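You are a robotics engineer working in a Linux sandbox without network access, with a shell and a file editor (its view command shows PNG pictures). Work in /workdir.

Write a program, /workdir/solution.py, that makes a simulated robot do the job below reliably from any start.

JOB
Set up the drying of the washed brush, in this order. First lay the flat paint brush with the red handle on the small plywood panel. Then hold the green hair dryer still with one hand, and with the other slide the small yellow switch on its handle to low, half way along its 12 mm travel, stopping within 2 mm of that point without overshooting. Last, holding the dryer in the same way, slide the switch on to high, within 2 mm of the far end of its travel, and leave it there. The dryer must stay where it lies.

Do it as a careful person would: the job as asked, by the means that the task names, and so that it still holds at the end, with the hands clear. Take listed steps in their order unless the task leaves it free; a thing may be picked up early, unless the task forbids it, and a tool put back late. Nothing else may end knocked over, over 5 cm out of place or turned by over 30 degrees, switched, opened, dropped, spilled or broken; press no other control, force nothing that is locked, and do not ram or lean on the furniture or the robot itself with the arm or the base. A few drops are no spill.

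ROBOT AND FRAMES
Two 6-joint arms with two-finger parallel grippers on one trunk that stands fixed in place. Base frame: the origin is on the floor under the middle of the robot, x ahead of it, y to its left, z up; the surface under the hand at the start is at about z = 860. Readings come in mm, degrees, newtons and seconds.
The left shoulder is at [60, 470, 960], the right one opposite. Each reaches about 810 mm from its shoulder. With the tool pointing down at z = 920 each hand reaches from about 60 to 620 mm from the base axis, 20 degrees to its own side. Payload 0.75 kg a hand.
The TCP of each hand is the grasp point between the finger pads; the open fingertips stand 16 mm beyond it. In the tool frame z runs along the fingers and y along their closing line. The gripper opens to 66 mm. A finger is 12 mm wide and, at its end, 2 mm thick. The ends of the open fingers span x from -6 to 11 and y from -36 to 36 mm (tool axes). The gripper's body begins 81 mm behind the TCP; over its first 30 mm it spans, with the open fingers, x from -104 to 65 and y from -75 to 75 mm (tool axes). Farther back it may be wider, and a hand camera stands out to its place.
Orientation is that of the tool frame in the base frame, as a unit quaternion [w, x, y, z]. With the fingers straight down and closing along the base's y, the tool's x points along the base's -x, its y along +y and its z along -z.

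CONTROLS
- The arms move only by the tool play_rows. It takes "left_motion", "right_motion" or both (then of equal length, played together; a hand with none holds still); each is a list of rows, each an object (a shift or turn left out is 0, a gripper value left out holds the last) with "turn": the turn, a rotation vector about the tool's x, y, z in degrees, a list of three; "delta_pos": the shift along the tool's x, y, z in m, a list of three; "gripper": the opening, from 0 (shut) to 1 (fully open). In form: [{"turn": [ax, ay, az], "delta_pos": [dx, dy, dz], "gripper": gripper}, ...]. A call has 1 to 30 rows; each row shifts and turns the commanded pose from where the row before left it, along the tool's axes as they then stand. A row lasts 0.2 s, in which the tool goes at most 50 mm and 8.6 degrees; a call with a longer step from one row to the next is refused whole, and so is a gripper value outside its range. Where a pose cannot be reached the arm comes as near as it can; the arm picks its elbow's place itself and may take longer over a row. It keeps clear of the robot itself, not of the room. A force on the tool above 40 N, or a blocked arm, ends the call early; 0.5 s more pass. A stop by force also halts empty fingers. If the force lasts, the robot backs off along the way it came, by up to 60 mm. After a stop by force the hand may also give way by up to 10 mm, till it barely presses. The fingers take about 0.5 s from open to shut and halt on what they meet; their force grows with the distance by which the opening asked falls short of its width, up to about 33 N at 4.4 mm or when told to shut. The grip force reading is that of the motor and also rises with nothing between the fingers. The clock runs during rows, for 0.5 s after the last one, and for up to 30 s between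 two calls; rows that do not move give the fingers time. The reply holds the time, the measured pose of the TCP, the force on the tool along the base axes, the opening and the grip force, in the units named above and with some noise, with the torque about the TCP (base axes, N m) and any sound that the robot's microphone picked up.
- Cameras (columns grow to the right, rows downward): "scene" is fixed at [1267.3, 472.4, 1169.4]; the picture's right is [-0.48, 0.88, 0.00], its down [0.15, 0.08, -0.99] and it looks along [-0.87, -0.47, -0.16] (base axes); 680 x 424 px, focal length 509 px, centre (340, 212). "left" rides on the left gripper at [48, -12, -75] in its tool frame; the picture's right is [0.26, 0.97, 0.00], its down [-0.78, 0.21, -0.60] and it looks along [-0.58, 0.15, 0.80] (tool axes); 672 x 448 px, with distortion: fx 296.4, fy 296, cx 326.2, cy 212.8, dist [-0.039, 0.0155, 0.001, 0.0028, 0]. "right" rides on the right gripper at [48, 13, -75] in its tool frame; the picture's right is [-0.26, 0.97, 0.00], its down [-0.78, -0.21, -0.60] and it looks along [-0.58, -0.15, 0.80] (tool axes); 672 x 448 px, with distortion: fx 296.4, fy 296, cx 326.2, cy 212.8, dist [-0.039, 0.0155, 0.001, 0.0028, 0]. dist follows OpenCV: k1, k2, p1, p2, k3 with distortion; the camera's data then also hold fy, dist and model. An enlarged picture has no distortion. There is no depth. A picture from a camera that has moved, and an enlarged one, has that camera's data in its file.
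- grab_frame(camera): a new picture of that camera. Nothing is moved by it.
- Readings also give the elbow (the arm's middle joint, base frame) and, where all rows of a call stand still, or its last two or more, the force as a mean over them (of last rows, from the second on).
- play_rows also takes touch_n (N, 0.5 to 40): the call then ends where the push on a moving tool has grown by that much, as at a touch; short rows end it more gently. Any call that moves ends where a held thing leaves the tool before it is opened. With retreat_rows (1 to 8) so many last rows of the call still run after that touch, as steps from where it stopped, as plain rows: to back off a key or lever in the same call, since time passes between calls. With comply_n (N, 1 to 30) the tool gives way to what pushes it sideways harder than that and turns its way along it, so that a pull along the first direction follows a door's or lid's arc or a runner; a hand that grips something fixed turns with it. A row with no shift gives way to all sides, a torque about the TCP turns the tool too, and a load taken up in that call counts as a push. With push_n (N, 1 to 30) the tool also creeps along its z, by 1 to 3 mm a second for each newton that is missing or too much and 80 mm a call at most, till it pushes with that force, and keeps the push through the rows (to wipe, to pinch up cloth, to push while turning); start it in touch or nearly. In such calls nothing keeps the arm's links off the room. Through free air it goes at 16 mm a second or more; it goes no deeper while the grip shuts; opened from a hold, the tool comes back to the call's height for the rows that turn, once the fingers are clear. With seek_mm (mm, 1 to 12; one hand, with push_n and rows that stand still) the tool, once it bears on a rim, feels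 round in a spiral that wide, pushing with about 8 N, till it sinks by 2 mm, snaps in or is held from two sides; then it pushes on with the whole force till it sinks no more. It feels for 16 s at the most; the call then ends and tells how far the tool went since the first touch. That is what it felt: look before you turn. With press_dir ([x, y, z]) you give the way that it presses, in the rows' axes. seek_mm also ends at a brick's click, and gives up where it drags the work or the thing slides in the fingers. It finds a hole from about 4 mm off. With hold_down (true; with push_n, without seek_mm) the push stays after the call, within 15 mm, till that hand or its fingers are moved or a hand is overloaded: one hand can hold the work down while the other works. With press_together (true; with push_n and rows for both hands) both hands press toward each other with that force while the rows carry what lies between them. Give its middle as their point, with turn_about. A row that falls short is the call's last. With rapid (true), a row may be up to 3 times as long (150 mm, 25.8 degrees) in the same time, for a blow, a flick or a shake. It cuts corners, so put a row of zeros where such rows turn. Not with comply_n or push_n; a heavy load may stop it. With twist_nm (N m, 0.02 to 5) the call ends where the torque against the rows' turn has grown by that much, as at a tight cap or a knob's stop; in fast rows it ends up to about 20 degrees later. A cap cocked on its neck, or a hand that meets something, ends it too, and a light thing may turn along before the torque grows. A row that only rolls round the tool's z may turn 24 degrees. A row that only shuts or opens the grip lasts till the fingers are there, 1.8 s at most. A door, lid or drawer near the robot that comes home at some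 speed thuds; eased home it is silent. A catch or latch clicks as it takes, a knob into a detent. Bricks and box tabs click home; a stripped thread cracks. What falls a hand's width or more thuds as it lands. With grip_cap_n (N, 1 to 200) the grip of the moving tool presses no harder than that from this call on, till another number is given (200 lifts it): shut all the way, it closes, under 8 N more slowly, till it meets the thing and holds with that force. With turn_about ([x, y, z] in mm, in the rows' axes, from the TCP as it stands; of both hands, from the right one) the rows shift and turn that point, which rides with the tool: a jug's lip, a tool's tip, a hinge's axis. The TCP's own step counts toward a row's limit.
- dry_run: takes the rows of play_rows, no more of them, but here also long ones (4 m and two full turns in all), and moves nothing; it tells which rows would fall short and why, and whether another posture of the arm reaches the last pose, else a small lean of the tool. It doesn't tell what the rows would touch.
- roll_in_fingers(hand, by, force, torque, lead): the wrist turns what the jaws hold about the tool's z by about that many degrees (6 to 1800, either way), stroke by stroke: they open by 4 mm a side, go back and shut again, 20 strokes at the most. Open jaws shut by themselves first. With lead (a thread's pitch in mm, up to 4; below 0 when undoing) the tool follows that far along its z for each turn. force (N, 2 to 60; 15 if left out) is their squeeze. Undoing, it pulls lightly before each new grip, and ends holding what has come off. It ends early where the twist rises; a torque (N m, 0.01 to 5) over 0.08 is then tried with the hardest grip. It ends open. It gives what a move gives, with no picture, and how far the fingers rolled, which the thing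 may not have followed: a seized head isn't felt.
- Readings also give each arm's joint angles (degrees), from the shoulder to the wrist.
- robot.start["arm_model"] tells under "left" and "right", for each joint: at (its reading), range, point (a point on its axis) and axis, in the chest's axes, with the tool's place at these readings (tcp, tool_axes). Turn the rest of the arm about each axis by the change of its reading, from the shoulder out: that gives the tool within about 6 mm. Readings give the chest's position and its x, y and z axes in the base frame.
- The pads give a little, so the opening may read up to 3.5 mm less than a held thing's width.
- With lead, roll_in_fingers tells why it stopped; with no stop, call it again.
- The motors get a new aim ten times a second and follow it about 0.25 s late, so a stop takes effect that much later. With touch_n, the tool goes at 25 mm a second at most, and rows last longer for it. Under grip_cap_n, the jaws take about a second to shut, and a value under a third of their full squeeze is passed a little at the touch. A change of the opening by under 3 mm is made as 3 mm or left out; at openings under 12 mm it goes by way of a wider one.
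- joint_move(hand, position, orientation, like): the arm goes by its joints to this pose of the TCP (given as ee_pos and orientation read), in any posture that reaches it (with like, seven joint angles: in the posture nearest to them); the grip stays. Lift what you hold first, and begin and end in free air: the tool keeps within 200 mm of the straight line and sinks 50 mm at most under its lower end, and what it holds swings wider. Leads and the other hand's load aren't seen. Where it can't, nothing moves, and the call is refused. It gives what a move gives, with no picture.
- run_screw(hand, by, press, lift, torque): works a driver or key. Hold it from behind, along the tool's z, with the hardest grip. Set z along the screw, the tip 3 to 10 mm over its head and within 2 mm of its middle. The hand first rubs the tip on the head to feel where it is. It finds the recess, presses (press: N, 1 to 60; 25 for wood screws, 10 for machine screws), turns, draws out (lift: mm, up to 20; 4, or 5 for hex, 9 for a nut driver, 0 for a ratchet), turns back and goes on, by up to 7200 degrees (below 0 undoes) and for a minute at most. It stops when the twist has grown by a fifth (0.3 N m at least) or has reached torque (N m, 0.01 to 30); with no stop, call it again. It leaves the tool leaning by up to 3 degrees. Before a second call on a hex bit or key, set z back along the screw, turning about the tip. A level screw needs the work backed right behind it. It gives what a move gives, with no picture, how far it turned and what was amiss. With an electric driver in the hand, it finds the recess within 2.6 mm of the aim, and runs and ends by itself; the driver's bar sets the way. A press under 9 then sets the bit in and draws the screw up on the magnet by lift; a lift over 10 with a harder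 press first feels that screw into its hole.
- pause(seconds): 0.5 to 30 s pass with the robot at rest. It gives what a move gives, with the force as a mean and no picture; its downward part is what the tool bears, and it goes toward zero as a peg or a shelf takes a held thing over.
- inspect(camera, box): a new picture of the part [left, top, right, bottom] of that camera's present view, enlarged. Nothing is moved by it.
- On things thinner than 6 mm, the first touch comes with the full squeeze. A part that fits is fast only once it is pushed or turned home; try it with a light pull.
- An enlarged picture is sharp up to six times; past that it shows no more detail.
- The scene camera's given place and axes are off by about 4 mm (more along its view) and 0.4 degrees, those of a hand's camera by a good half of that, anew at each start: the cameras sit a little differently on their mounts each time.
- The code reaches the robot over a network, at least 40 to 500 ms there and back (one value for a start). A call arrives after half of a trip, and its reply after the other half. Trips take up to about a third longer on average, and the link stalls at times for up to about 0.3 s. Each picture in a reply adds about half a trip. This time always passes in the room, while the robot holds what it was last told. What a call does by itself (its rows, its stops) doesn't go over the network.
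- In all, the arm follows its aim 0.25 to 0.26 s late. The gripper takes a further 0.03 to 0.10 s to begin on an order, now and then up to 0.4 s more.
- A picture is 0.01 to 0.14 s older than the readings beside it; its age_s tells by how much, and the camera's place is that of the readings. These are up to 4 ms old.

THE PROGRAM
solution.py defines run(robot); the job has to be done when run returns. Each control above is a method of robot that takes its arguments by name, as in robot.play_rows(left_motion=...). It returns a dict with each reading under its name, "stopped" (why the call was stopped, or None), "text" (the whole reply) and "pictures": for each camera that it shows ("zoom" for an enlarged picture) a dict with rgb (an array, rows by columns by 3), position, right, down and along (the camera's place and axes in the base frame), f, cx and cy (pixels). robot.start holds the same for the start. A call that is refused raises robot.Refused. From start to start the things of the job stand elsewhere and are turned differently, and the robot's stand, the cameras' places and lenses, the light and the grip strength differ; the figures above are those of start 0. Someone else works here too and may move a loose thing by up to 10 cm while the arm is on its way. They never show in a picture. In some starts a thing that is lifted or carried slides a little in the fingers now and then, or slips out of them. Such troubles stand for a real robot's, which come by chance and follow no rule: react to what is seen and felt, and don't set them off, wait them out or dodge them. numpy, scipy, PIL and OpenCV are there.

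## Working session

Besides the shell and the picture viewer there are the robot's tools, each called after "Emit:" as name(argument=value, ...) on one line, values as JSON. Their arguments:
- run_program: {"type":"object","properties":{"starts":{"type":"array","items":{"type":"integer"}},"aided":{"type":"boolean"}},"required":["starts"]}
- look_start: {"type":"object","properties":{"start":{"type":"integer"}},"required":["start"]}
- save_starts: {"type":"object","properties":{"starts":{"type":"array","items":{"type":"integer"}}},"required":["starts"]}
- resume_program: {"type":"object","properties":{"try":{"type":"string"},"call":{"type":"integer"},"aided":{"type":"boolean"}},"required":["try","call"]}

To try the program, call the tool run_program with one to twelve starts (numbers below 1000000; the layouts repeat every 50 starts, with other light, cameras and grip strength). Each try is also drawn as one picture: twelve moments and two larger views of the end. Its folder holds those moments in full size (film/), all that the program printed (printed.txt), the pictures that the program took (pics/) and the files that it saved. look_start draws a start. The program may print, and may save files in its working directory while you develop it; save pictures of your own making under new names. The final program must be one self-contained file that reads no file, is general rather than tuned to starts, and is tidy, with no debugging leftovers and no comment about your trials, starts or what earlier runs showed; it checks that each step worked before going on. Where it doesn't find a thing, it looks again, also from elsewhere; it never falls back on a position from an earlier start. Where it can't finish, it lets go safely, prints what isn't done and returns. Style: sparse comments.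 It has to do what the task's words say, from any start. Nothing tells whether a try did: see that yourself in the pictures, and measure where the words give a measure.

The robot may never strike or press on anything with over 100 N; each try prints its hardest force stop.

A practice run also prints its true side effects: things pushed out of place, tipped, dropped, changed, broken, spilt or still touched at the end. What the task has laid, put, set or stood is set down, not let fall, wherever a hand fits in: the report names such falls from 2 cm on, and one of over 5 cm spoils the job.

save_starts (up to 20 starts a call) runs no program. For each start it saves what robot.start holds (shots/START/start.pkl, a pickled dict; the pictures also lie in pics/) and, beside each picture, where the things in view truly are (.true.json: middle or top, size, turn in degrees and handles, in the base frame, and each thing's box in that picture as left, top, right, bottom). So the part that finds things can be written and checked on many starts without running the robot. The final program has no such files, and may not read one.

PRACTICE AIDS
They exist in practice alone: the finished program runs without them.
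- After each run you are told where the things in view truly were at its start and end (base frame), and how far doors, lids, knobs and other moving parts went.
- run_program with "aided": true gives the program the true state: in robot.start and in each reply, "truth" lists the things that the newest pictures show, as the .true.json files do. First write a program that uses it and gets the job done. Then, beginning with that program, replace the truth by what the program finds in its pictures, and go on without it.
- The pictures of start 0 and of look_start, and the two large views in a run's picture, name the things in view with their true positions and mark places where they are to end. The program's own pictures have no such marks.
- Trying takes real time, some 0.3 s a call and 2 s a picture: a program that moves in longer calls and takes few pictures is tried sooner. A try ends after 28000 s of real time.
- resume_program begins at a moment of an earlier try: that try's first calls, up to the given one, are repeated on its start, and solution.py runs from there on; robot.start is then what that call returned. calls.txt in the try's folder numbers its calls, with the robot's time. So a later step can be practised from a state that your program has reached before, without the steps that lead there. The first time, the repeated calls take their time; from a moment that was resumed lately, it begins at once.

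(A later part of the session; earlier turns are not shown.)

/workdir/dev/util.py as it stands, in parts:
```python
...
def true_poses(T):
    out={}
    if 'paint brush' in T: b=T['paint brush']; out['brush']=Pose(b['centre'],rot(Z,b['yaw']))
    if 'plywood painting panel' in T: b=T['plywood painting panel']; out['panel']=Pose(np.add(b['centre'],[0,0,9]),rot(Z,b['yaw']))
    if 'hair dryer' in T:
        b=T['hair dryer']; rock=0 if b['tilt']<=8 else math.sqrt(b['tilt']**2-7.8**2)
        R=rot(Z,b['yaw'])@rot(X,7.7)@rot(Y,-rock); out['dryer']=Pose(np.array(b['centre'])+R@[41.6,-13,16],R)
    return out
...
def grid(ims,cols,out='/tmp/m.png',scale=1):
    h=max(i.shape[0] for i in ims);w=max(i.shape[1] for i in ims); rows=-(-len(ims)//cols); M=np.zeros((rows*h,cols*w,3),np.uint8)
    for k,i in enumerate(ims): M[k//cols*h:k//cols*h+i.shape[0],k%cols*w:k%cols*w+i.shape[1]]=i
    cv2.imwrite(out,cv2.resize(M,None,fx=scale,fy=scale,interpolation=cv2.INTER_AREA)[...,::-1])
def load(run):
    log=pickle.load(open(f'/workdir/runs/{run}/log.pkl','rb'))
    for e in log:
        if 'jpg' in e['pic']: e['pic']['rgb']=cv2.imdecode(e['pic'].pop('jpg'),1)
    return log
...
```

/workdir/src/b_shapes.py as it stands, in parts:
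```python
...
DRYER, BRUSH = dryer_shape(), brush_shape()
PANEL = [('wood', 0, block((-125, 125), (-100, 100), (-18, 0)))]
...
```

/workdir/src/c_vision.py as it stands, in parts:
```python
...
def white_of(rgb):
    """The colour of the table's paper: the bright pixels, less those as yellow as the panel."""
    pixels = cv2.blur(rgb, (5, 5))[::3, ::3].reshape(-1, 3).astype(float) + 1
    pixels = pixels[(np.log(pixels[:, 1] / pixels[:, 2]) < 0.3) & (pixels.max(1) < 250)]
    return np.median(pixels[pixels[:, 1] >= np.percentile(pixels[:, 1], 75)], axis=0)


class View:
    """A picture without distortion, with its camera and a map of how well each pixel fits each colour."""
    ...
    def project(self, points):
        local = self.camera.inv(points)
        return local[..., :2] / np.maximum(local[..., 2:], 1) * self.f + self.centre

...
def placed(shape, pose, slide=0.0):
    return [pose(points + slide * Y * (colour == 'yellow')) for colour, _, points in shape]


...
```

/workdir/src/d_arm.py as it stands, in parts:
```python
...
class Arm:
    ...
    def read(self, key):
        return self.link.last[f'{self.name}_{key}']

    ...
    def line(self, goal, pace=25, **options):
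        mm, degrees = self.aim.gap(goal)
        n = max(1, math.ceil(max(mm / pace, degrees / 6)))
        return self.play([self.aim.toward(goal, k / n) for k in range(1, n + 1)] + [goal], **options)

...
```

```bash
cd /workdir; cat src/c_vision.py
```

```text
# ---------------------------------------------------------------- pictures

def ramp(value, low, high):
    return np.clip((value - low) / (high - low), 0, 1).astype(np.float32)


def white_of(rgb):
    """The colour of the table's paper: the bright pixels, less those as yellow as the panel."""
    pixels = cv2.blur(rgb, (5, 5))[::3, ::3].reshape(-1, 3).astype(float) + 1
    pixels = pixels[(np.log(pixels[:, 1] / pixels[:, 2]) < 0.3) & (pixels.max(1) < 250)]
    return np.median(pixels[pixels[:, 1] >= np.percentile(pixels[:, 1], 75)], axis=0)


class View:
    """A picture without distortion, with its camera and a map of how well each pixel fits each colour."""

    def __init__(self, picture, white, shift=(0, 0, 0)):
        rgb, self.f, self.centre = picture['rgb'], picture['f'], np.array([picture['cx'], picture['cy']])
        if 'dist' in picture:
            lens = np.array([[self.f, 0, picture['cx']], [0, picture['fy'], picture['cy']], [0, 0, 1]])
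            plain = np.array([[self.f, 0, picture['cx']], [0, self.f, picture['cy']], [0, 0, 1]])
            maps = cv2.initUndistortRectifyMap(lens, np.array(picture['dist'], float), None, plain, rgb.shape[1::-1], cv2.CV_32FC1)
            rgb = cv2.remap(rgb, *maps, cv2.INTER_CUBIC, borderMode=cv2.BORDER_REPLICATE)
        axes = np.column_stack([picture['right'], picture['down'], picture['along']])
        self.camera = Pose(picture['position'] + np.asarray(shift), Rotation.from_matrix(axes).as_matrix())
        self.size = np.array(rgb.shape[1::-1])
        self.sharp = cv2.GaussianBlur(rgb.astype(np.float32), (0, 0), 0.6)
        soft = cv2.GaussianBlur(rgb.astype(np.float32), (0, 0), 1.1) / white.astype(np.float32)
        r, g, b = cv2.split(np.log(soft + 0.03))
        self.light = soft[..., 1]
        green, lit = ramp(g - r, 0.01, 0.11), ramp(soft.max(2), 0.06, 0.12)
        red = ramp(r - g, 0.25, 0.65) * ramp(g - b, 0.45, 0.3)
        self.colour = {'green': green * lit, 'plate': 1 - green, 'yellow': ramp(g - b, 0.15, 0.55), 'red': red * lit,
                       'wood': ramp(g - b, 0.08, 0.28) * ramp(r - g, 0.04, 0.14) * lit * (1 - red),
                       'bristle': ramp(self.light, 0.5, 0.2), 'finger': ramp(self.light, 0.6, 0.3)}
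        self.hidden = np.zeros(rgb.shape[:2], np.uint8)

    def project(self, points):
        local = self.camera.inv(points)
        return local[..., :2] / np.maximum(local[..., 2:], 1) * self.f + self.centre

    def on_plane(self, uv, z):
        ray = self.camera.R @ np.r_[(uv - self.centre) / self.f, 1]
        return self.camera.p + ray * (z - self.camera.p[2]) / min(ray[2], -1e-3)

    def hull(self, points):
        points = points[self.camera.inv(points)[:, 2] > 8]
        if len(points) < 3:
            return points[:0], np.zeros((0, 2))
        uv = self.project(points)
        order = cv2.convexHull(uv.astype(np.float32), returnPoints=False)[:, 0]
        return points[order], uv[order]

    def paint(self, clouds, scale=1.0):
        mask = np.zeros((self.size[::-1] * scale).astype(int), np.uint8)
        for points in clouds:
            uv = self.hull(points)[1]
            if len(uv) > 2:
                cv2.fillConvexPoly(mask, np.clip(uv * scale * 8, -2e5, 2e5).astype(np.int32), 1, shift=3)
        return mask

    def hide(self, clouds, margin):
        self.hidden |= cv2.dilate(self.paint(clouds), np.ones((2 * margin + 1,) * 2, np.uint8))

    def box(self, points, margin):
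        uv = self.project(points)
        low, high = uv.min(0), uv.max(0)
        size = self.size * np.clip(max((high - low + 2 * margin) / self.size), 1 / 6, 1)
        corner = np.clip((low + high - size) / 2, 0, self.size - size)
        return [int(v) for v in (*corner, *(corner + size))]


def sample(image, uv):
    uv = uv.astype(np.float32)
    return cv2.remap(image, uv[..., 0], uv[..., 1], cv2.INTER_LINEAR, borderMode=cv2.BORDER_REPLICATE)


def within(polygon, uv):
    if len(polygon) < 3:
        return np.zeros(len(uv), bool)
    edge, rel = np.roll(polygon, -1, 0) - polygon, uv[:, None] - polygon
    return (edge[:, 0] * rel[..., 1] - edge[:, 1] * rel[..., 0] >= 0).all(1)


def placed(shape, pose, slide=0.0):
    return [pose(points + slide * Y * (colour == 'yellow')) for colour, _, points in shape]


def outline(view, shape, pose, slide):
    """Per part, the points of its outline that ought to show, and the outline's normals in the picture."""
    hulls = [view.hull(points) for points in placed(shape, pose, slide)]
    for k, ((colour, layer, _), (corners, uv)) in enumerate(zip(shape, hulls)):
        if colour not in view.colour or len(uv) < 3:
            continue
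        edge = np.roll(uv, -1, 0) - uv
        length = np.linalg.norm(edge, axis=1) + 1e-9
        ends = np.cumsum(length)
        at = np.arange(0, ends[-1], np.clip(ends[-1] / 80, 2, 8))
        i = np.searchsorted(ends, at, 'right')
        share = (1 - (ends[i] - at) / length[i])[:, None]
        depth = view.camera.inv(corners)[:, 2:]
        j = (i + 1) % len(uv)
        share = share * depth[i] / (share * depth[i] + (1 - share) * depth[j])
        points = corners[i] + share * (corners[j] - corners[i])
        normals = np.c_[edge[i, 1], -edge[i, 0]] / length[i, None]
        pixels = view.project(points)
        keep = ((pixels > 4) & (pixels < view.size - 5)).all(1)
        keep[keep] = view.hidden[tuple(pixels[keep].round().astype(int).T[::-1])] == 0
        for m, (_, other_layer, _) in enumerate(shape):
            if m != k and (other_layer >= layer or shape[m][0] == colour):
                keep[keep] = ~within(hulls[m][1], (pixels + 1.5 * normals)[keep])
        if keep.any():
            yield colour, points[keep], normals[keep]


def find_edges(view, colour, pixels, normals, reach):
    """How far along each normal the colour ends, and whether it does."""
    steps = np.arange(-reach - 5, reach + 5.01, 0.5)
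    lines = pixels[:, None] + steps[:, None] * normals[:, None]
    total = np.cumsum(sample(view.colour[colour], lines), axis=1)
    fall = (2 * total[:, 8:-8] - total[:, :-16] - total[:, 16:]) / 8
    best = np.argmax(fall * (1 - 0.3 * (steps[8:-8] / (reach + 1)) ** 2), axis=1)
    rows = np.arange(len(pixels))[:, None]
    near = best[:, None] + 8 + np.arange(-3, 6)
    contrast = np.linalg.norm(np.gradient(sample(view.sharp, lines), axis=1), axis=2)[rows, near]
    weight = np.maximum(contrast - 0.7 * contrast.max(1, keepdims=True), 0) + 1e-9
    offset = (steps[near] * weight).sum(1) / weight.sum(1)
    covered = sample(view.hidden, (pixels + offset[:, None] * normals)[:, None])[:, 0]
    return offset, (fall[rows[:, 0], best] > 0.4) & (covered == 0)


class Fit:
    """Fits a shape's pose, and the slide of its switch, to the edges in one or more views."""

    def __init__(self, views, shape, pose, prior, reaches, slide=0.0):
        self.pose, self.slide = pose, slide
        for reach in reaches:
            self.match(views, shape, reach)
            for _ in range(3):
                self.step(prior, reach)
        self.match(views, shape, reaches[-1])

    def match(self, views, shape, reach):
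        self.pairs, hits = [], {}
        for view in views:
            for colour, points, normals in outline(view, shape, self.pose, self.slide):
                pixels, per_mm = view.project(points), view.f / view.camera.inv(points)[:, 2].mean()
                offset, found = find_edges(view, colour, pixels, normals, int(np.clip(reach * per_mm, 2, 90)))
                hits.setdefault(colour, []).extend(found & (abs(offset) < 1.5 + 0.01 * math.sqrt(view.f) * per_mm ** 0.5 + 0.15 * per_mm))
                sliding = Y * (colour == 'yellow')
                own = self.pose.inv(points[found]) - self.slide * sliding
                self.pairs.append((view, own, sliding, normals[found], (pixels + offset[:, None] * normals)[found], per_mm,
                                   {'bristle': 0.8, 'red': 0.3, 'green': 0.2, 'wood': 0.4}.get(colour, 0.08)))
        self.count = {colour: int(np.sum(hit)) for colour, hit in hits.items()}
        self.share = {colour: float(np.mean(hit)) for colour, hit in hits.items()}

    def moved(self, x):
        return Pose(self.pose.p + x[3:6], from_vector(x[:3]) @ self.pose.R), self.slide + x[6]

    def step(self, prior, reach):
        def errors(x):
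            pose, slide = self.moved(x)
            misses = [((view.project(pose(own + slide * sliding)) - seen) * normals).sum(1) / math.hypot(0.5, rough * per_mm, 0.15 * reach * per_mm)
                      for view, own, sliding, normals, seen, per_mm, rough in self.pairs]
            return np.concatenate(misses + [prior(pose)])

        now = errors(np.zeros(7))
        slope = np.column_stack([(errors(0.01 * e) - now) / 0.01 for e in np.eye(7)])
        n = sum(len(pair[1]) for pair in self.pairs)
        weight = np.ones(len(now))
        weight[:n] = 0.3 / (1 + (now[:n] / 2) ** 2) ** 2
        normal = slope.T @ (slope * weight[:, None]) + np.eye(7) * 0.002
        self.pose, self.slide = self.moved(-np.linalg.solve(normal, slope.T @ (weight * now)))

    def shows(self, colour, count, share=0.6):
        return self.count.get(colour, 0) >= count and self.share[colour] >= share


class Thing:
    """A thing that lies on the table: its shape, main colour, and the height and slope at which its frame rests."""

    def __init__(self, name, shape, colour, height, slope=0.0, rock=0.0):
        self.name, self.shape, self.colour, self.height, self.slope, self.rock = name, shape, colour, height, slope, rock
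        self.pose = None

    def lying(self, x, y, yaw):
        return Pose((x, y, TABLE + self.height), rot(Z, yaw) @ rot(X, self.slope) @ rot(Y, -self.rock))

    def prior(self, tilt, height):
        def errors(pose):
            off = to_vector(self.lying(0, 0, pose.yaw).R.T @ pose.R)
            return [off[0] / tilt, off[1] / math.hypot(tilt, self.rock), (pose.p[2] - TABLE - self.height) / height]
        return errors

    def guesses(self, view):
        """Rough poses, best first, from the overlap of the shape with patches of its colour."""
        mask = ((view.colour[self.colour] > 0.6) & (view.hidden == 0)).astype(np.uint8)
        mask = cv2.morphologyEx(mask, cv2.MORPH_OPEN, np.ones((3, 3), np.uint8))
        count, labels, stats, centres = cv2.connectedComponentsWithStats(cv2.dilate(mask, np.ones((7, 7), np.uint8)))
        clouds = [points[::max(1, len(points) // 50) | 1] for colour, _, points in self.shape if colour == self.colour]
        middle = np.vstack(clouds).mean(0)
        spots = {k: view.on_plane(centres[k], self.lying(0, 0, 0)(middle)[2]) for k in range(1, count) if stats[k, 4] > 120}
        spots = {k: p for k, p in spots.items() if 120 < p[0] < 900 and abs(p[1]) < 850}
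        mask = mask * np.isin(labels, list(spots))
        seen = cv2.resize(mask.astype(np.float32), None, fx=0.5, fy=0.5, interpolation=cv2.INTER_AREA)
        clear = view.hidden[::2, ::2] == 0

        def overlap(x):
            pose = self.lying(x[0], x[1], x[2])
            pose = pose.shifted(-(pose.R @ middle) * [1, 1, 0])
            drawn = (view.paint([pose(points) for points in clouds], 0.5) > 0) & clear
            both = seen[drawn].sum()
            return both / (seen.sum() + drawn.sum() - both + 1), pose

        def climb(x):
            best = overlap(x)
            for size in (24, 12, 6, 3):
                for _ in range(6):
                    steps = [sign * size * e for e in np.diag([1, 1, 0.7]) for sign in (1, -1)]
                    trial, step = max(((overlap(x + step), step) for step in steps), key=lambda t: t[0][0])
                    if trial[0] <= best[0]:
                        break
                    best, x = trial, x + step
            return best

        found = sorted((climb(np.array([*spots[k][:2], yaw])) for k in sorted(spots, key=lambda k: -stats[k, 4])[:2]
                        for yaw in range(0, 360, 45)), key=lambda f: -f[0])
        if spots and self.pose:
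            found.insert(0, climb(np.array([*self.pose(middle)[:2], self.pose.yaw])))
        least = max([0.2] + [0.7 * score for score, _ in found])
        found = [pose for score, pose in found if score > least]
        return [pose for i, pose in enumerate(found) if all(pose.gap(other)[1] > 15 for other in found[:i])][:4]

    def find(self, view, tilt, height):
        fits = [Fit([view], self.shape, pose, self.prior(tilt, height), (12, 8, 5, 3, 2)) for pose in self.guesses(view)]
        fits = [fit for fit in fits if fit.shows(self.colour, 25, 0.45)]
        return max(fits, key=lambda fit: sum(fit.count.values()), default=None)


def near(pose, mm, degrees):
    return lambda other: np.r_[(other.p - pose.p) / mm, to_vector(pose.R.T @ other.R) / degrees]
```

```bash
cd /workdir; cat src/d_arm.py dev/dbg.py dev/util.py
```

```text
# ---------------------------------------------------------------- arms

UPPER_ARM, FOREARM, HAND = math.hypot(60, 300), 300.0, 200.0
ELBOW_OFFSET = math.degrees(math.atan2(60, 300))
LIMITS = np.array([[-175, -104, 2, -175, -105, -175], [175, 70, 178, 175, 126, 175]], float)
OPEN = 66.0
STILL = {'delta_pos': [0, 0, 0]}


class Arm:
    def __init__(self, link, name):
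        self.link, self.name = link, name
        self.side = 1 if name == 'left' else -1
        self.shoulder = np.array(link.last['chest position']) + [60, 470 * self.side, 0]
        self.aim = self.pose
        picture = link.last['pictures'][name]
        self.white = white_of(picture['rgb'])
        self.wide = View(picture, self.white)
        self.lens = self.pose.inv @ self.wide.camera
        self.mount, self.backdrop, self.calibrated = np.zeros(3), 0 * picture['rgb'], False
        if self.width > OPEN - 0.5:
            self.calibrate(picture)
        self.other = None

    def read(self, key):
        return self.link.last[f'{self.name}_{key}']

    @property
    def pose(self):
        return Pose(self.read('ee_pos'), Rotation.from_quat(np.roll(self.read('orientation'), -1)).as_matrix())

    @property
    def joints(self):
        return np.delete(self.read('joint angles'), 2) * [-self.side, 1, 1, -self.side, 1, -self.side]

    @property
    def width(self):
        return self.read('gripper_width')

    def links(self, q):
        base = rot(Z, q[0])
        elbow = self.shoulder + UPPER_ARM * (base @ rot(Y, q[1] + ELBOW_OFFSET))[:, 2]
        forearm = base @ rot(Y, q[1] + q[2])
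        wrist = elbow + FOREARM * forearm[:, 2]
        R = forearm @ rot(Z, q[3]) @ rot(Y, q[4]) @ rot(Z, q[5])
        return elbow, wrist, Pose(wrist + HAND * R[:, 2], R)

    def solve(self, pose, roll=0.0):
        """Joint angles for a pose with the elbow up and the forearm's roll near the given one; None out of reach."""
        w = pose.back(HAND).p - self.shoulder
        d = np.linalg.norm(w)
        if not 100 < d < UPPER_ARM + FOREARM:
            return None
        lean = math.degrees(math.atan2(math.hypot(w[0], w[1]), w[2]))
        a = math.degrees(math.acos((UPPER_ARM ** 2 + d * d - FOREARM ** 2) / (2 * UPPER_ARM * d)))
        b = math.degrees(math.acos((FOREARM ** 2 + d * d - UPPER_ARM ** 2) / (2 * FOREARM * d)))
        M = (rot(Z, heading(w)) @ rot(Y, lean + b)).T @ pose.R
        wrist = [heading(M[:2, 2]), math.degrees(math.acos(min(1, max(-1, M[2, 2])))), heading((-M[2, 0], M[2, 1]))]
        if abs(wrap(wrist[0] - roll)) > 90:
            wrist = [wrap(wrist[0] + 180), -wrist[1], wrap(wrist[2] + 180)]
        return np.array([heading(w), lean - a - ELBOW_OFFSET, a + b + ELBOW_OFFSET, *wrist])

    def play(self, poses, **options):
        """Leads the commanded pose through the poses; tells whether it got to the end."""
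        for i in range(0, len(poses), 30):
            part = poses[i:i + 30]
            steps = [a.inv @ b for a, b in zip([self.aim] + part, part)]
            rows = [{'delta_pos': list(step.p / 1000), 'turn': list(to_vector(step.R))} for step in steps]
            reply = self.link.call('play_rows', **{self.name + '_motion': rows}, **options)
            self.aim = part[-1]
            if reply['stopped']:
                self.aim = self.pose
                return False
        return True

    def line(self, goal, pace=25, **options):
        mm, degrees = self.aim.gap(goal)
        n = max(1, math.ceil(max(mm / pace, degrees / 6)))
        return self.play([self.aim.toward(goal, k / n) for k in range(1, n + 1)] + [goal], **options)

    def swing(self, goal):
        q0, q1 = self.solve(self.aim, self.joints[3]), self.solve(goal)
        n = 1
        while True:
            path = [self.links(q0 + (q1 - q0) * k / n)[2] for k in range(n + 1)]
            if all(a.gap(b)[0] < 35 and a.gap(b)[1] < 8 for a, b in zip(path, path[1:])):
                return self.play(path[1:] + [goal])
            n += 1

    def shift_to(self, goal, **options):
        """Moves the command by what the reading lacks of the goal."""
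        now = self.pose
        return self.line(Pose(self.aim.p + goal.p - now.p, goal.R @ now.R.T @ self.aim.R), **options)

    def jaws(self, mm, **options):
        rows = [{'gripper': mm / OPEN}, STILL, STILL]
        self.link.call('play_rows', **{self.name + '_motion': rows}, **options)

    def see(self, around=None):
        """The hand camera's view, enlarged on some points if these are given."""
        box = None
        if around is not None:
            self.wide.camera = self.pose @ self.lens.shifted(self.mount)
            box = self.wide.box(around, 6)
        picture = self.link.picture(self.name, box)
        if box is None and self.width > OPEN - 0.5 and not self.calibrated:
            self.calibrate(picture)
        view = View(picture, self.white, self.pose.R @ self.mount)
        view.hide(placed(fingers(self.width, 62), self.pose), int(1 + view.f / 100))
        return view

    def calibrate(self, picture):
        """Finds how the camera sits on its mount from the open fingertips, against the brightest of all backgrounds."""
        self.backdrop = np.maximum(self.backdrop, picture['rgb'])
        view = View({**picture, 'rgb': self.backdrop}, self.white)
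        pose = self.pose
        for reaches in ((8, 5, 3), (2, 1, 1)):
            view.hidden = view.paint(placed(fingers(OPEN, 62, 22), pose))
            fit = Fit([view], fingers(OPEN), pose, near(self.pose, 4, 0.05), reaches)
            pose = fit.pose
        if fit.shows('finger', 30, 0.5):
            self.mount = -self.pose.inv(pose.p)
        self.calibrated = fit.shows('finger', 60, 0.9)
        return fit


class Link:
    def __init__(self, robot):
        self.robot, self.last = robot, robot.start

    def call(self, name, **arguments):
        reply = getattr(self.robot, name)(**arguments)
        if 'left_ee_pos' in reply:
            self.last = reply
        return reply

    def picture(self, camera, box=None):
        if box is None:
            return self.call('grab_frame', camera=camera)['pictures'][camera]
        return self.call('inspect', camera=camera, box=box)['pictures']['zoom']


import pickle
np.set_printoptions(precision=2, suppress=True, linewidth=200)
LOG, TRUTH = [], {}
_call = Link.call
def _logged(self, name, **kw):
    r = _call(self, name, **kw)
    TRUTH.update({t['name']: t for t in r.get('truth', [])})
    if r.get('stopped'): print('   [stopped]', r['stopped'])
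    if r.get('pictures'):
        pic = dict(list(r['pictures'].values())[0]); pic['jpg'] = cv2.imencode('.png', pic.pop('rgb'))[1]
        LOG.append(dict(cam=kw['camera'], zoom=name == 'inspect', pic=pic, state={k: v for k, v in self.last.items() if k not in ('pictures', 'text', 'truth', 'arm_model')}, truth=dict(TRUTH)))
    return r
Link.call = _logged
def save_log(): pickle.dump(LOG, open('log.pkl', 'wb'))
def true_poses(T):
    out={}
    if 'paint brush' in T: b=T['paint brush']; out['brush']=Pose(b['centre'],rot(Z,b['yaw']))
    if 'plywood painting panel' in T: b=T['plywood painting panel']; out['panel']=Pose(np.add(b['centre'],[0,0,9]),rot(Z,b['yaw']))
    if 'hair dryer' in T:
        b=T['hair dryer']; rock=0 if b['tilt']<=8 else math.sqrt(b['tilt']**2-7.8**2)
        R=rot(Z,b['yaw'])@rot(X,7.7)@rot(Y,-rock); out['dryer']=Pose(np.array(b['centre'])+R@[41.6,-13,16],R)
    return out
_init = Link.__init__
def _init2(self, robot):
    _init(self, robot); TRUTH.update({t['name']: t for t in robot.start.get('truth', [])})
Link.__init__ = _init2
import sys,pickle,json,time
for f in ('a_base','b_shapes','c_vision'): exec(open(f'/workdir/src/{f}.py').read())
np.set_printoptions(precision=2,suppress=True,linewidth=200)
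def quat2R(q): return Rotation.from_quat([q[1], q[2], q[3], q[0]]).as_matrix()
def draw(view,shape,pose,slide=0,gamma=0.75,im=None):
    if im is None:
        im=(255*(np.clip(view.sharp,0,255)/255.)**gamma).astype(np.uint8); im[view.hidden>0]=im[view.hidden>0]//2+np.array([0,0,60],np.uint8)
    for c,P,n in outline(view,shape,pose,slide):
        for u in view.project(P): cv2.circle(im,tuple((u*8).astype(int)),6,(255,0,255),-1,cv2.LINE_AA,3)
    return im
def true_poses(T):
    out={}
    if 'paint brush' in T: b=T['paint brush']; out['brush']=Pose(b['centre'],rot(Z,b['yaw']))
    if 'plywood painting panel' in T: b=T['plywood painting panel']; out['panel']=Pose(np.add(b['centre'],[0,0,9]),rot(Z,b['yaw']))
    if 'hair dryer' in T:
        b=T['hair dryer']; rock=0 if b['tilt']<=8 else math.sqrt(b['tilt']**2-7.8**2)
        R=rot(Z,b['yaw'])@rot(X,7.7)@rot(Y,-rock); out['dryer']=Pose(np.array(b['centre'])+R@[41.6,-13,16],R)
    return out
def things(): return dict(brush=Thing('brush',BRUSH,'red',8),panel=Thing('panel',PANEL,'wood',18),dryer=Thing('dryer',DRYER,'green',45.3,DRYER_SLOPE,4.5))
def grid(ims,cols,out='/tmp/m.png',scale=1):
    h=max(i.shape[0] for i in ims);w=max(i.shape[1] for i in ims); rows=-(-len(ims)//cols); M=np.zeros((rows*h,cols*w,3),np.uint8)
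    for k,i in enumerate(ims): M[k//cols*h:k//cols*h+i.shape[0],k%cols*w:k%cols*w+i.shape[1]]=i
    cv2.imwrite(out,cv2.resize(M,None,fx=scale,fy=scale,interpolation=cv2.INTER_AREA)[...,::-1])
def load(run):
    log=pickle.load(open(f'/workdir/runs/{run}/log.pkl','rb'))
    for e in log:
        if 'jpg' in e['pic']: e['pic']['rgb']=cv2.imdecode(e['pic'].pop('jpg'),1)
    return log
def toolpose(e,h=None):
    h=h or e['cam']; return Pose(e['state'][h+'_ee_pos'],quat2R(e['state'][h+'_orientation']))
```

View /workdir/start0/pics/000_scene.png

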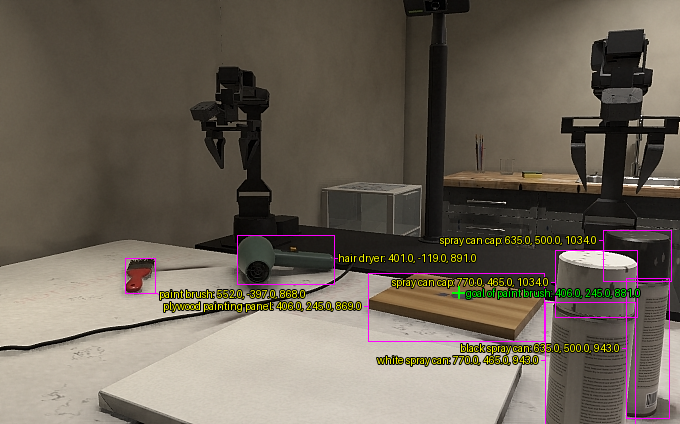

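```bash
cd /workdir; cat dev/e2.py dev/e3.py; cat /tmp/summ.py; python3 /tmp/summ.py; ls shots/0 shots/0/pics; cat shots/0/pics/*scene.true.json
```

```text
def run(robot):
    try: go(robot)
    finally: save_log()
def go(robot):
    link = Link(robot); R = Arm(link, 'right'); L = Arm(link, 'left')
    dryer = Thing('dryer',DRYER,'green',45.3,DRYER_SLOPE,4.5)
    print('mount', R.mount, R.calibrated)
    D = true_poses(TRUTH)['dryer']; D0 = D; dryer.pose = D
    L.swing(Pose((330, 330, 1080), rot(Y, 180)))
    Rt = np.column_stack([Y, X, -Z])
    def rel(y, z): return Pose(np.array([0, y, z]) - Rt @ [8.7, 0, 16], Rt)
    R.swing(Pose((450, -600, 1000), rot(Y, 180))); R.see(); print('mount', R.mount, R.calibrated)
    R.swing(D @ rel(50, 170))
    v = R.see(); f = dryer.find(v, 3, 10); D = f.pose; print('mount', R.mount, R.calibrated)
    def rep(tag, f):
        tip = (f.pose.inv @ R.pose)([8.7, 0, 16]); e = (R.pose.inv @ D0) @ (R.pose.inv @ f.pose).inv
        print(tag, 'tip', tip, 'read', (D0.inv @ R.pose)([8.7, 0, 16]), 'cmd', (D0.inv @ R.aim)([8.7, 0, 16]), 's %.2f' % f.slide, TRUTH['hair dryer switch']['now'], TRUTH['hair dryer']['centre'], 'err', e.p, to_vector(e.R), 'F', np.array(R.read('force')) @ D0.R, f.count, flush=True)
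    rep('wide', f)
    R.jaws(0)
    def look(tag, reaches=(4, 2, 1, 0.5)):
        nonlocal D, s
        z = R.see(D(block((-22, 22), (-14, 28), (0,))))
        f = Fit([z], DRYER, D, near(D, 10, 5), reaches, s); D = f.pose; s = f.slide; rep(tag, f)
    s = 0
    for y, z in [(-15, 100), (-15, 50), (-15, 15), (-15, 4), (-15, 3.5), (-11, 3.5)]:
        R.shift_to(D @ rel(y, z), pace=15); look('go %s %s' % (y, z), (8, 5, 3, 1, 0.5))
    for k in range(34):
        R.line(R.aim.shifted(D.R @ Y * 0.8)); look('p%d' % k, (3, 1, 0.5))
        if s > 11.7 and k > 25: break
    R.line(R.aim.shifted(D.R @ Y * -10)); look('back')
    R.line(R.aim.back(80))
def run(robot):
    try: go(robot)
    finally: save_log()
def go(robot):
    link = Link(robot); R = Arm(link, 'right'); L = Arm(link, 'left')
    dryer = Thing('dryer',DRYER,'green',45.3,DRYER_SLOPE,4.5)
    D = true_poses(TRUTH)['dryer']; dryer.pose = D
    rng = np.random.default_rng(1); out = []
    for arm, other in ((R, L), (L, R)):
        other.swing(Pose((300, 400 * other.side, 1080), rot(Y, 180)))
        n = 0
        while n < 9:
            Rt = Rotation.random(random_state=rng).as_matrix()
            ray = unit(arm.lens.R @ [0, -0.33, 1])
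            if (Rt @ ray)[2] > -0.55 or Rt[2, 2] > -0.3: continue
            T = Pose(D([-25, 25, 0]) - Rt @ (arm.lens.p + ray * rng.uniform(250, 330)), Rt)
            q = arm.solve(T)
            if q is None or (q < LIMITS[0] + 8).any() or (q > LIMITS[1] - 8).any() or abs(q[4]) < 15 or T.p[2] < 1010: continue
            q0 = arm.joints
            if min(arm.links(q0 + (q - q0) * k / 20)[2].p[2] for k in range(21)) < 985: continue
            n += 1
            arm.swing(T); v = arm.see(); f = dryer.find(v, 6, 30)
            if f is None: print('none'); continue
            z = arm.see(f.pose(block((-25, 25), (-30, 60), (0,))))
            f = Fit([v, z], DRYER, f.pose, near(f.pose, 30, 20), (2, 1, 0.6))
            true = D @ f.pose.inv @ arm.pose; e = arm.pose.inv @ true
            print(arm.name, arm.joints, 'tool', e.p, to_vector(e.R), 'base', true.p - arm.pose.p, to_vector(true.R @ arm.pose.R.T), 'lag', arm.joints - q, arm.calibrated)
            out.append((arm.name, arm.joints, q, arm.pose.p, arm.pose.R, true.p, true.R, arm.read('force'), arm.read('ft_torque')))
    pickle.dump(out, open('err.pkl', 'wb'))
import json,pickle,glob,sys,numpy as np
for s in sorted(int(p.split('/')[1]) for p in glob.glob('shots/*')):
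    t=json.load(open(f'shots/{s}/pics/000_scene.true.json'))['things']
    d=pickle.load(open(f'shots/{s}/start.pkl','rb'))
    T={}
    for x in t: T.setdefault(x['name'],x)
    b=T.get('paint brush');p=T.get('plywood painting panel');h=T.get('hair dryer');w=T.get('hair dryer switch')
    print(s,'B',b and (b['centre'],b['yaw'],b['size']),'P',p and (p['centre'],p['yaw']),'H',h and (h['centre'],h['yaw'],h['tilt']),'S',w and (w['centre'],w['axis']))
    print('    L',d['left_ee_pos'],'R',d['right_ee_pos'],'sc',d['pictures']['scene']['position'],d['pictures']['scene']['f'], d['chest position'], [(x['name'][:9],x['centre'][:2]) for x in t if 'can' in x['name'] and 'cap' not in x['name']])
0 B ([552.0, -397.0, 868.0], -136.0, [220.0, 51.0, 17.0]) P ([406.0, 245.0, 869.0], 85.0) H ([401.0, -119.0, 891.0], -140.0, 8) S ([358.0, -134.0, 910.0], [0.63, -0.76, 0.13])
    L [396.2, 470.8, 1089.1] R [331.4, -320.2, 1092.8] sc [1267.3  472.4 1169.4] 509.2 [-0.1, -0.0, 960.0] [('black spr', [635.0, 500.0]), ('webbing s', [597.0, 672.0]), ('white spr', [770.0, 465.0])]
1 B ([519.0, -402.0, 868.0], -50.0, [220.0, 51.0, 17.0]) P ([455.0, 216.0, 869.0], -165.0) H ([549.0, -189.0, 892.0], -90.0, 8) S ([534.0, -231.0, 911.0], [0.99, -0.01, 0.14])
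    L [396.3, 470.7, 1088.3] R [349.2, -284.3, 1091.8] sc [1327.7  276.6 1323.7] 515.5 [-0.1, -0.0, 959.8] [('black spr', [685.0, 450.0]), ('webbing s', [647.0, 622.0])]
2 B ([502.0, -392.0, 868.0], -6.0, [220.0, 51.0, 17.0]) P ([477.0, 322.0, 869.0], -26.0) H ([437.0, -105.0, 888.0], -60.0, 12) S ([443.0, -147.0, 913.0], [0.85, 0.51, 0.14])
    L [289.2, 27.9, 1089.6] R [337.5, -247.5, 1092.1] sc [1274.2 -318.4 1299.6] 582.5 [0.0, 0.0, 959.9] []
3 B ([499.0, -448.0, 868.0], -24.0, [220.0, 51.0, 17.0]) P ([427.0, 259.0, 869.0], 122.0) H ([427.0, -207.0, 890.0], -34.0, 11) S ([451.0, -241.0, 915.0], [0.54, 0.84, 0.12])
    L [288.7, 28.5, 1090.1] R [415.0, -435.2, 1091.7] sc [1335.5 -234.8 1256. ] 582.5 [0.1, -0.0, 959.9] []
4 B ([561.0, -303.0, 868.0], -126.0, [220.0, 51.0, 17.0]) P ([435.0, 290.0, 869.0], 161.0) H ([441.0, -46.0, 888.0], -118.0, 12) S ([409.0, -72.0, 913.0], [0.88, -0.45, 0.14])
    L [284.0, 59.5, 1090.1] R [229.9, -676.8, 1086.3] sc [ 538.1  880.8 1198.9] 582.5 [-0.0, 0.1, 960.1] []
5 B ([483.0, -467.0, 868.0], 138.0, [220.0, 51.0, 17.0]) P ([464.0, 196.0, 869.0], -80.0) H ([564.0, -240.0, 891.0], 91.0, 8) S None
    L [396.5, 470.1, 1117.6] R [394.0, -416.4, 1121.7] sc [ 847.6 1177.6 1434. ] 582.5 [-0.1, 0.0, 960.0] [('black spr', [635.0, 450.0]), ('webbing s', [597.0, 622.0]), ('white spr', [770.0, 415.0])]
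6 B ([487.0, -420.0, 868.0], -50.0, [220.0, 51.0, 17.0]) P ([473.0, 315.0, 869.0], -146.0) H ([554.0, -86.0, 891.0], 90.0, 8) S ([570.0, -44.0, 911.0], [-0.99, 0.01, 0.13])
    L [281.6, 71.4, 1091.1] R [313.7, -165.7, 1112.4] sc [1345.9 -270.4 1322. ] 582.5 [0.0, -0.0, 960.0] []
7 B ([454.0, -329.0, 868.0], 47.0, [220.0, 51.0, 17.0]) P ([409.0, 250.0, 869.0], -118.0) H ([444.0, -83.0, 888.0], -19.0, 12) S None
    L [283.0, 64.1, 1090.6] R [338.6, -246.4, 1092.1] sc [1609.1  -30.7 1300.1] 582.5 [-0.1, -0.1, 959.9] []
8 B ([434.0, -343.0, 868.0], -157.0, [220.0, 51.0, 17.0]) P ([463.0, 327.0, 869.0], 106.0) H ([499.0, -23.0, 888.0], -22.0, 12) S ([529.0, -52.0, 914.0], [0.35, 0.93, 0.14])
    L [276.9, 87.4, 1090.7] R [272.1, -101.1, 1091.0] sc [ 946.5 -634.8 1387.2] 508.9 [-0.1, -0.1, 959.9] []
9 B ([482.0, -402.0, 868.0], 95.0, [220.0, 51.0, 17.0]) P ([478.0, 160.0, 869.0], -30.0) H ([517.0, -128.0, 888.0], -109.0, 12) S ([490.0, -159.0, 913.0], [0.94, -0.3, 0.14])
    L [289.6, 19.4, 1089.2] R [281.7, -215.0, 1121.6] sc [1319.9   -9.4 1209.1] 582.5 [0.1, 0.1, 960.0] []
10 B ([451.0, -420.0, 868.0], 34.0, [220.0, 51.0, 17.0]) P ([491.0, 277.0, 869.0], 103.0) H ([560.0, -58.0, 891.0], -3.0, 8) S ([601.0, -75.0, 911.0], [0.05, 0.99, 0.13])
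    L [284.3, 58.7, 1090.4] R [308.1, -174.9, 1091.8] sc [1237.6  309.2 1376.5] 575.3 [0.1, 0.0, 960.2] []
11 B ([423.0, -364.0, 868.0], -139.0, [220.0, 51.0, 17.0]) P ([439.0, 342.0, 869.0], 104.0) H ([479.0, 1.0, 891.0], 31.0, 8) S ([522.0, 10.0, 911.0], [-0.52, 0.85, 0.13])
    L [316.7, 159.0, 1090.9] R [265.7, -116.7, 1091.0] sc [1269.1  351.8 1206.1] 548.2 [0.0, 0.0, 959.9] []
12 B ([538.0, -350.0, 868.0], 24.0, [220.0, 51.0, 17.0]) P ([404.0, 219.0, 869.0], -12.0) H ([508.0, -135.0, 891.0], 170.0, 8) S ([470.0, -112.0, 910.0], [-0.18, -0.98, 0.13])
    L [285.8, 51.5, 1089.8] R [340.9, -241.7, 1091.6] sc [1303.8 -134.1 1210. ] 582.5 [-0.1, -0.1, 960.0] []
13 B ([465.0, -385.0, 868.0], -102.0, [220.0, 51.0, 17.0]) P ([404.0, 270.0, 869.0], -60.0) H ([448.0, -93.0, 891.0], -141.0, 8) S ([406.0, -108.0, 910.0], [0.63, -0.77, 0.13])
    L [286.0, 52.0, 1090.4] R [319.0, -270.4, 1092.1] sc [1180.2 -482.2 1259.9] 582.5 [0.1, 0.1, 960.2] []
14 B ([511.0, -387.0, 868.0], -109.0, [220.0, 51.0, 17.0]) P ([452.0, 176.0, 869.0], 174.0) H ([408.0, -69.0, 891.0], -115.0, 8) S ([377.0, -101.0, 910.0], [0.9, -0.42, 0.13])
    L [288.4, 34.8, 1089.6] R [347.1, -232.9, 1091.5] sc [1229.7 -226.8 1298.3] 582.5 [-0.1, 0.1, 960.1] []
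15 B ([544.0, -341.0, 868.0], -135.0, [220.0, 51.0, 17.0]) P ([485.0, 374.0, 869.0], -93.0) H ([480.0, -99.0, 891.0], 58.0, 8) S ([516.0, -71.0, 911.0], [-0.84, 0.53, 0.13])
    L [275.5, 92.1, 1116.7] R [268.8, -108.8, 1091.1] sc [1001.   766.9 1347.1] 582.5 [-0.1, 0.2, 960.2] []
16 B ([442.0, -493.0, 868.0], 108.0, [220.0, 51.0, 17.0]) P ([448.0, 185.0, 869.0], -63.0) H ([419.0, -140.0, 891.0], -48.0, 8) S ([436.0, -182.0, 910.0], [0.74, 0.66, 0.13])
    L [286.8, 46.9, 1090.2] R [336.3, -334.1, 1092.7] sc [1264.4 -448.5 1271.4] 582.5 [0.1, -0.2, 959.9] []
17 B ([368.0, -408.0, 868.0], 118.0, [220.0, 51.0, 17.0]) P ([402.0, 248.0, 869.0], 92.0) H ([439.0, -33.0, 888.0], -33.0, 12) S ([462.0, -67.0, 914.0], [0.53, 0.84, 0.14])
    L [283.0, 66.2, 1090.1] R [294.9, -197.1, 1113.3] sc [1134.7 -514.3 1224.9] 582.5 [-0.1, 0.0, 960.1] []
18 B ([454.0, -220.0, 868.0], 5.0, [220.0, 51.0, 17.0]) P ([423.0, 321.0, 869.0], -178.0) H ([433.0, 14.0, 888.0], -87.0, 12) S None
    L [257.5, 134.6, 1125.2] R [264.8, -117.5, 1126.2] sc [1211.7   -3.7 1212.9] 582.5 [-0.1, -0.1, 959.8] []
19 B ([516.0, -489.0, 868.0], 34.0, [220.0, 51.0, 17.0]) P ([410.0, 216.0, 869.0], -57.0) H ([399.0, -118.0, 891.0], -173.0, 8) S ([355.0, -108.0, 910.0], [0.12, -0.98, 0.13])
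    L [289.7, 23.5, 1089.6] R [295.4, -296.9, 1185.4] sc [1197.5 -588.9 1320.3] 582.5 [-0.1, -0.0, 960.2] []
shots/0:
pics
start.pkl

shots/0/pics:
000_left.json
000_left.png
000_left.true.json
000_right.json
000_right.png
000_right.true.json
000_scene.json
000_scene.png
000_scene.true.json
{"time_s": 0.0, "things": [{"name": "paint brush", "centre": [552.0, -397.0, 868.0], "size": [220.0, 51.0, 17.0], "yaw": -136.0, "tilt": 0, "foot_top_z": [860.0, 877.0], "handles": [[598.0, -352.0, 868.0]], "box": [125, 258, 155, 293]}, {"name": "plywood painting panel", "centre": [406.0, 245.0, 869.0], "size": [250.0, 200.0, 18.0], "yaw": 85.0, "tilt": 0, "foot_top_z": [860.0, 878.0], "box": [368, 273, 544, 341]}, {"name": "hair dryer", "centre": [401.0, -119.0, 891.0], "size": [170.0, 212.0, 80.0], "yaw": -140.0, "tilt": 8, "foot_top_z": [837.0, 945.0], "box": [237, 235, 334, 284]}, {"name": "hair dryer switch", "centre": [358.0, -134.0, 910.0], "handles": [[358.0, -133.0, 913.0]], "moves": "slides", "axis": [0.63, -0.76, 0.13], "now": -0.0, "shut_open": [0.0, 12.0]}, {"name": "hair dryer impeller", "centre": [399.0, -205.0, 900.0], "moves": "turns", "axis": [-0.77, -0.64, 0.0], "pivot": [399.0, -205.0, 900.0], "now": -0.5, "shut_open": [0.0, 360.0]}, {"name": "spray can cap", "centre": [635.0, 500.0, 1034.0], "size": [64.0, 62.0, 42.0], "yaw": -80.0, "tilt": 0, "foot_top_z": [1013.0, 1055.0], "box": [603, 230, 671, 281]}, {"name": "black spray can", "centre": [635.0, 500.0, 943.0], "size": [66.0, 66.0, 167.0], "yaw": -80.0, "tilt": 0, "foot_top_z": [860.0, 1027.0], "box": [626, 278, 669, 418]}, {"name": "webbing spray can", "centre": [597.0, 672.0, 929.0], "size": [69.0, 69.0, 138.0], "yaw": -53.0, "tilt": 0, "foot_top_z": [860.0, 998.0]}, {"name": "spray can cap", "centre": [770.0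, 465.0, 1034.0], "size": [64.0, 62.0, 42.0], "yaw": -105.0, "tilt": 0, "foot_top_z": [1013.0, 1055.0], "box": [555, 250, 637, 317]}, {"name": "white spray can", "centre": [770.0, 465.0, 943.0], "size": [66.0, 66.0, 167.0], "yaw": -105.0, "tilt": 0, "foot_top_z": [860.0, 1027.0], "box": [545, 302, 635, 424]}, {"name": "grey painted glass shard", "centre": [421.0, 856.0, 865.0], "size": [64.0, 46.0, 2.0], "yaw": -90.0, "tilt": 0, "foot_top_z": [864.0, 866.0]}]}
```

```bash
cd /workdir; cat > /tmp/top.py <<'E'
exec(open('/workdir/dev/util.py').read())
ims=[]
for s in range(20):
    d=pickle.load(open(f'shots/{s}/start.pkl','rb')); pic=d['pictures']['scene']
    v=View(pic,white_of(pic['rgb']))
    ys=np.arange(600,-650,-2.5); xs=np.arange(800,150,-2.5)
    P=np.stack([*np.meshgrid(xs,ys,indexing='ij'),np.full((len(xs),len(ys)),860.)],-1)
    uv=v.project(P).astype(np.float32)
    im=cv2.remap(pic['rgb'],uv[...,0],uv[...,1],cv2.INTER_LINEAR)
    T={x['name']:x for x in json.load(open(f'shots/{s}/pics/000_scene.true.json'))['things']}
    tp=true_poses(T)
    px=lambda p:np.c_[(600-p[:,1])/2.5,(800-p[:,0])/2.5].astype(np.int32)
    for k,sh in (('brush',BRUSH),('dryer',DRYER),('panel',PANEL)):
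        for pts in placed(sh,tp[k]): cv2.polylines(im,[cv2.convexHull(px(pts))],True,(255,0,255),1)
    for x in (300,600): cv2.line(im,(0,int((800-x)/2.5)),(500,int((800-x)/2.5)),(0,255,255),1)
    cv2.putText(im,str(s),(5,20),0,0.7,(255,255,0),2); ims.append(im)
grid(ims,4)
E
python3 /tmp/top.py
```

```text
(no output)
```

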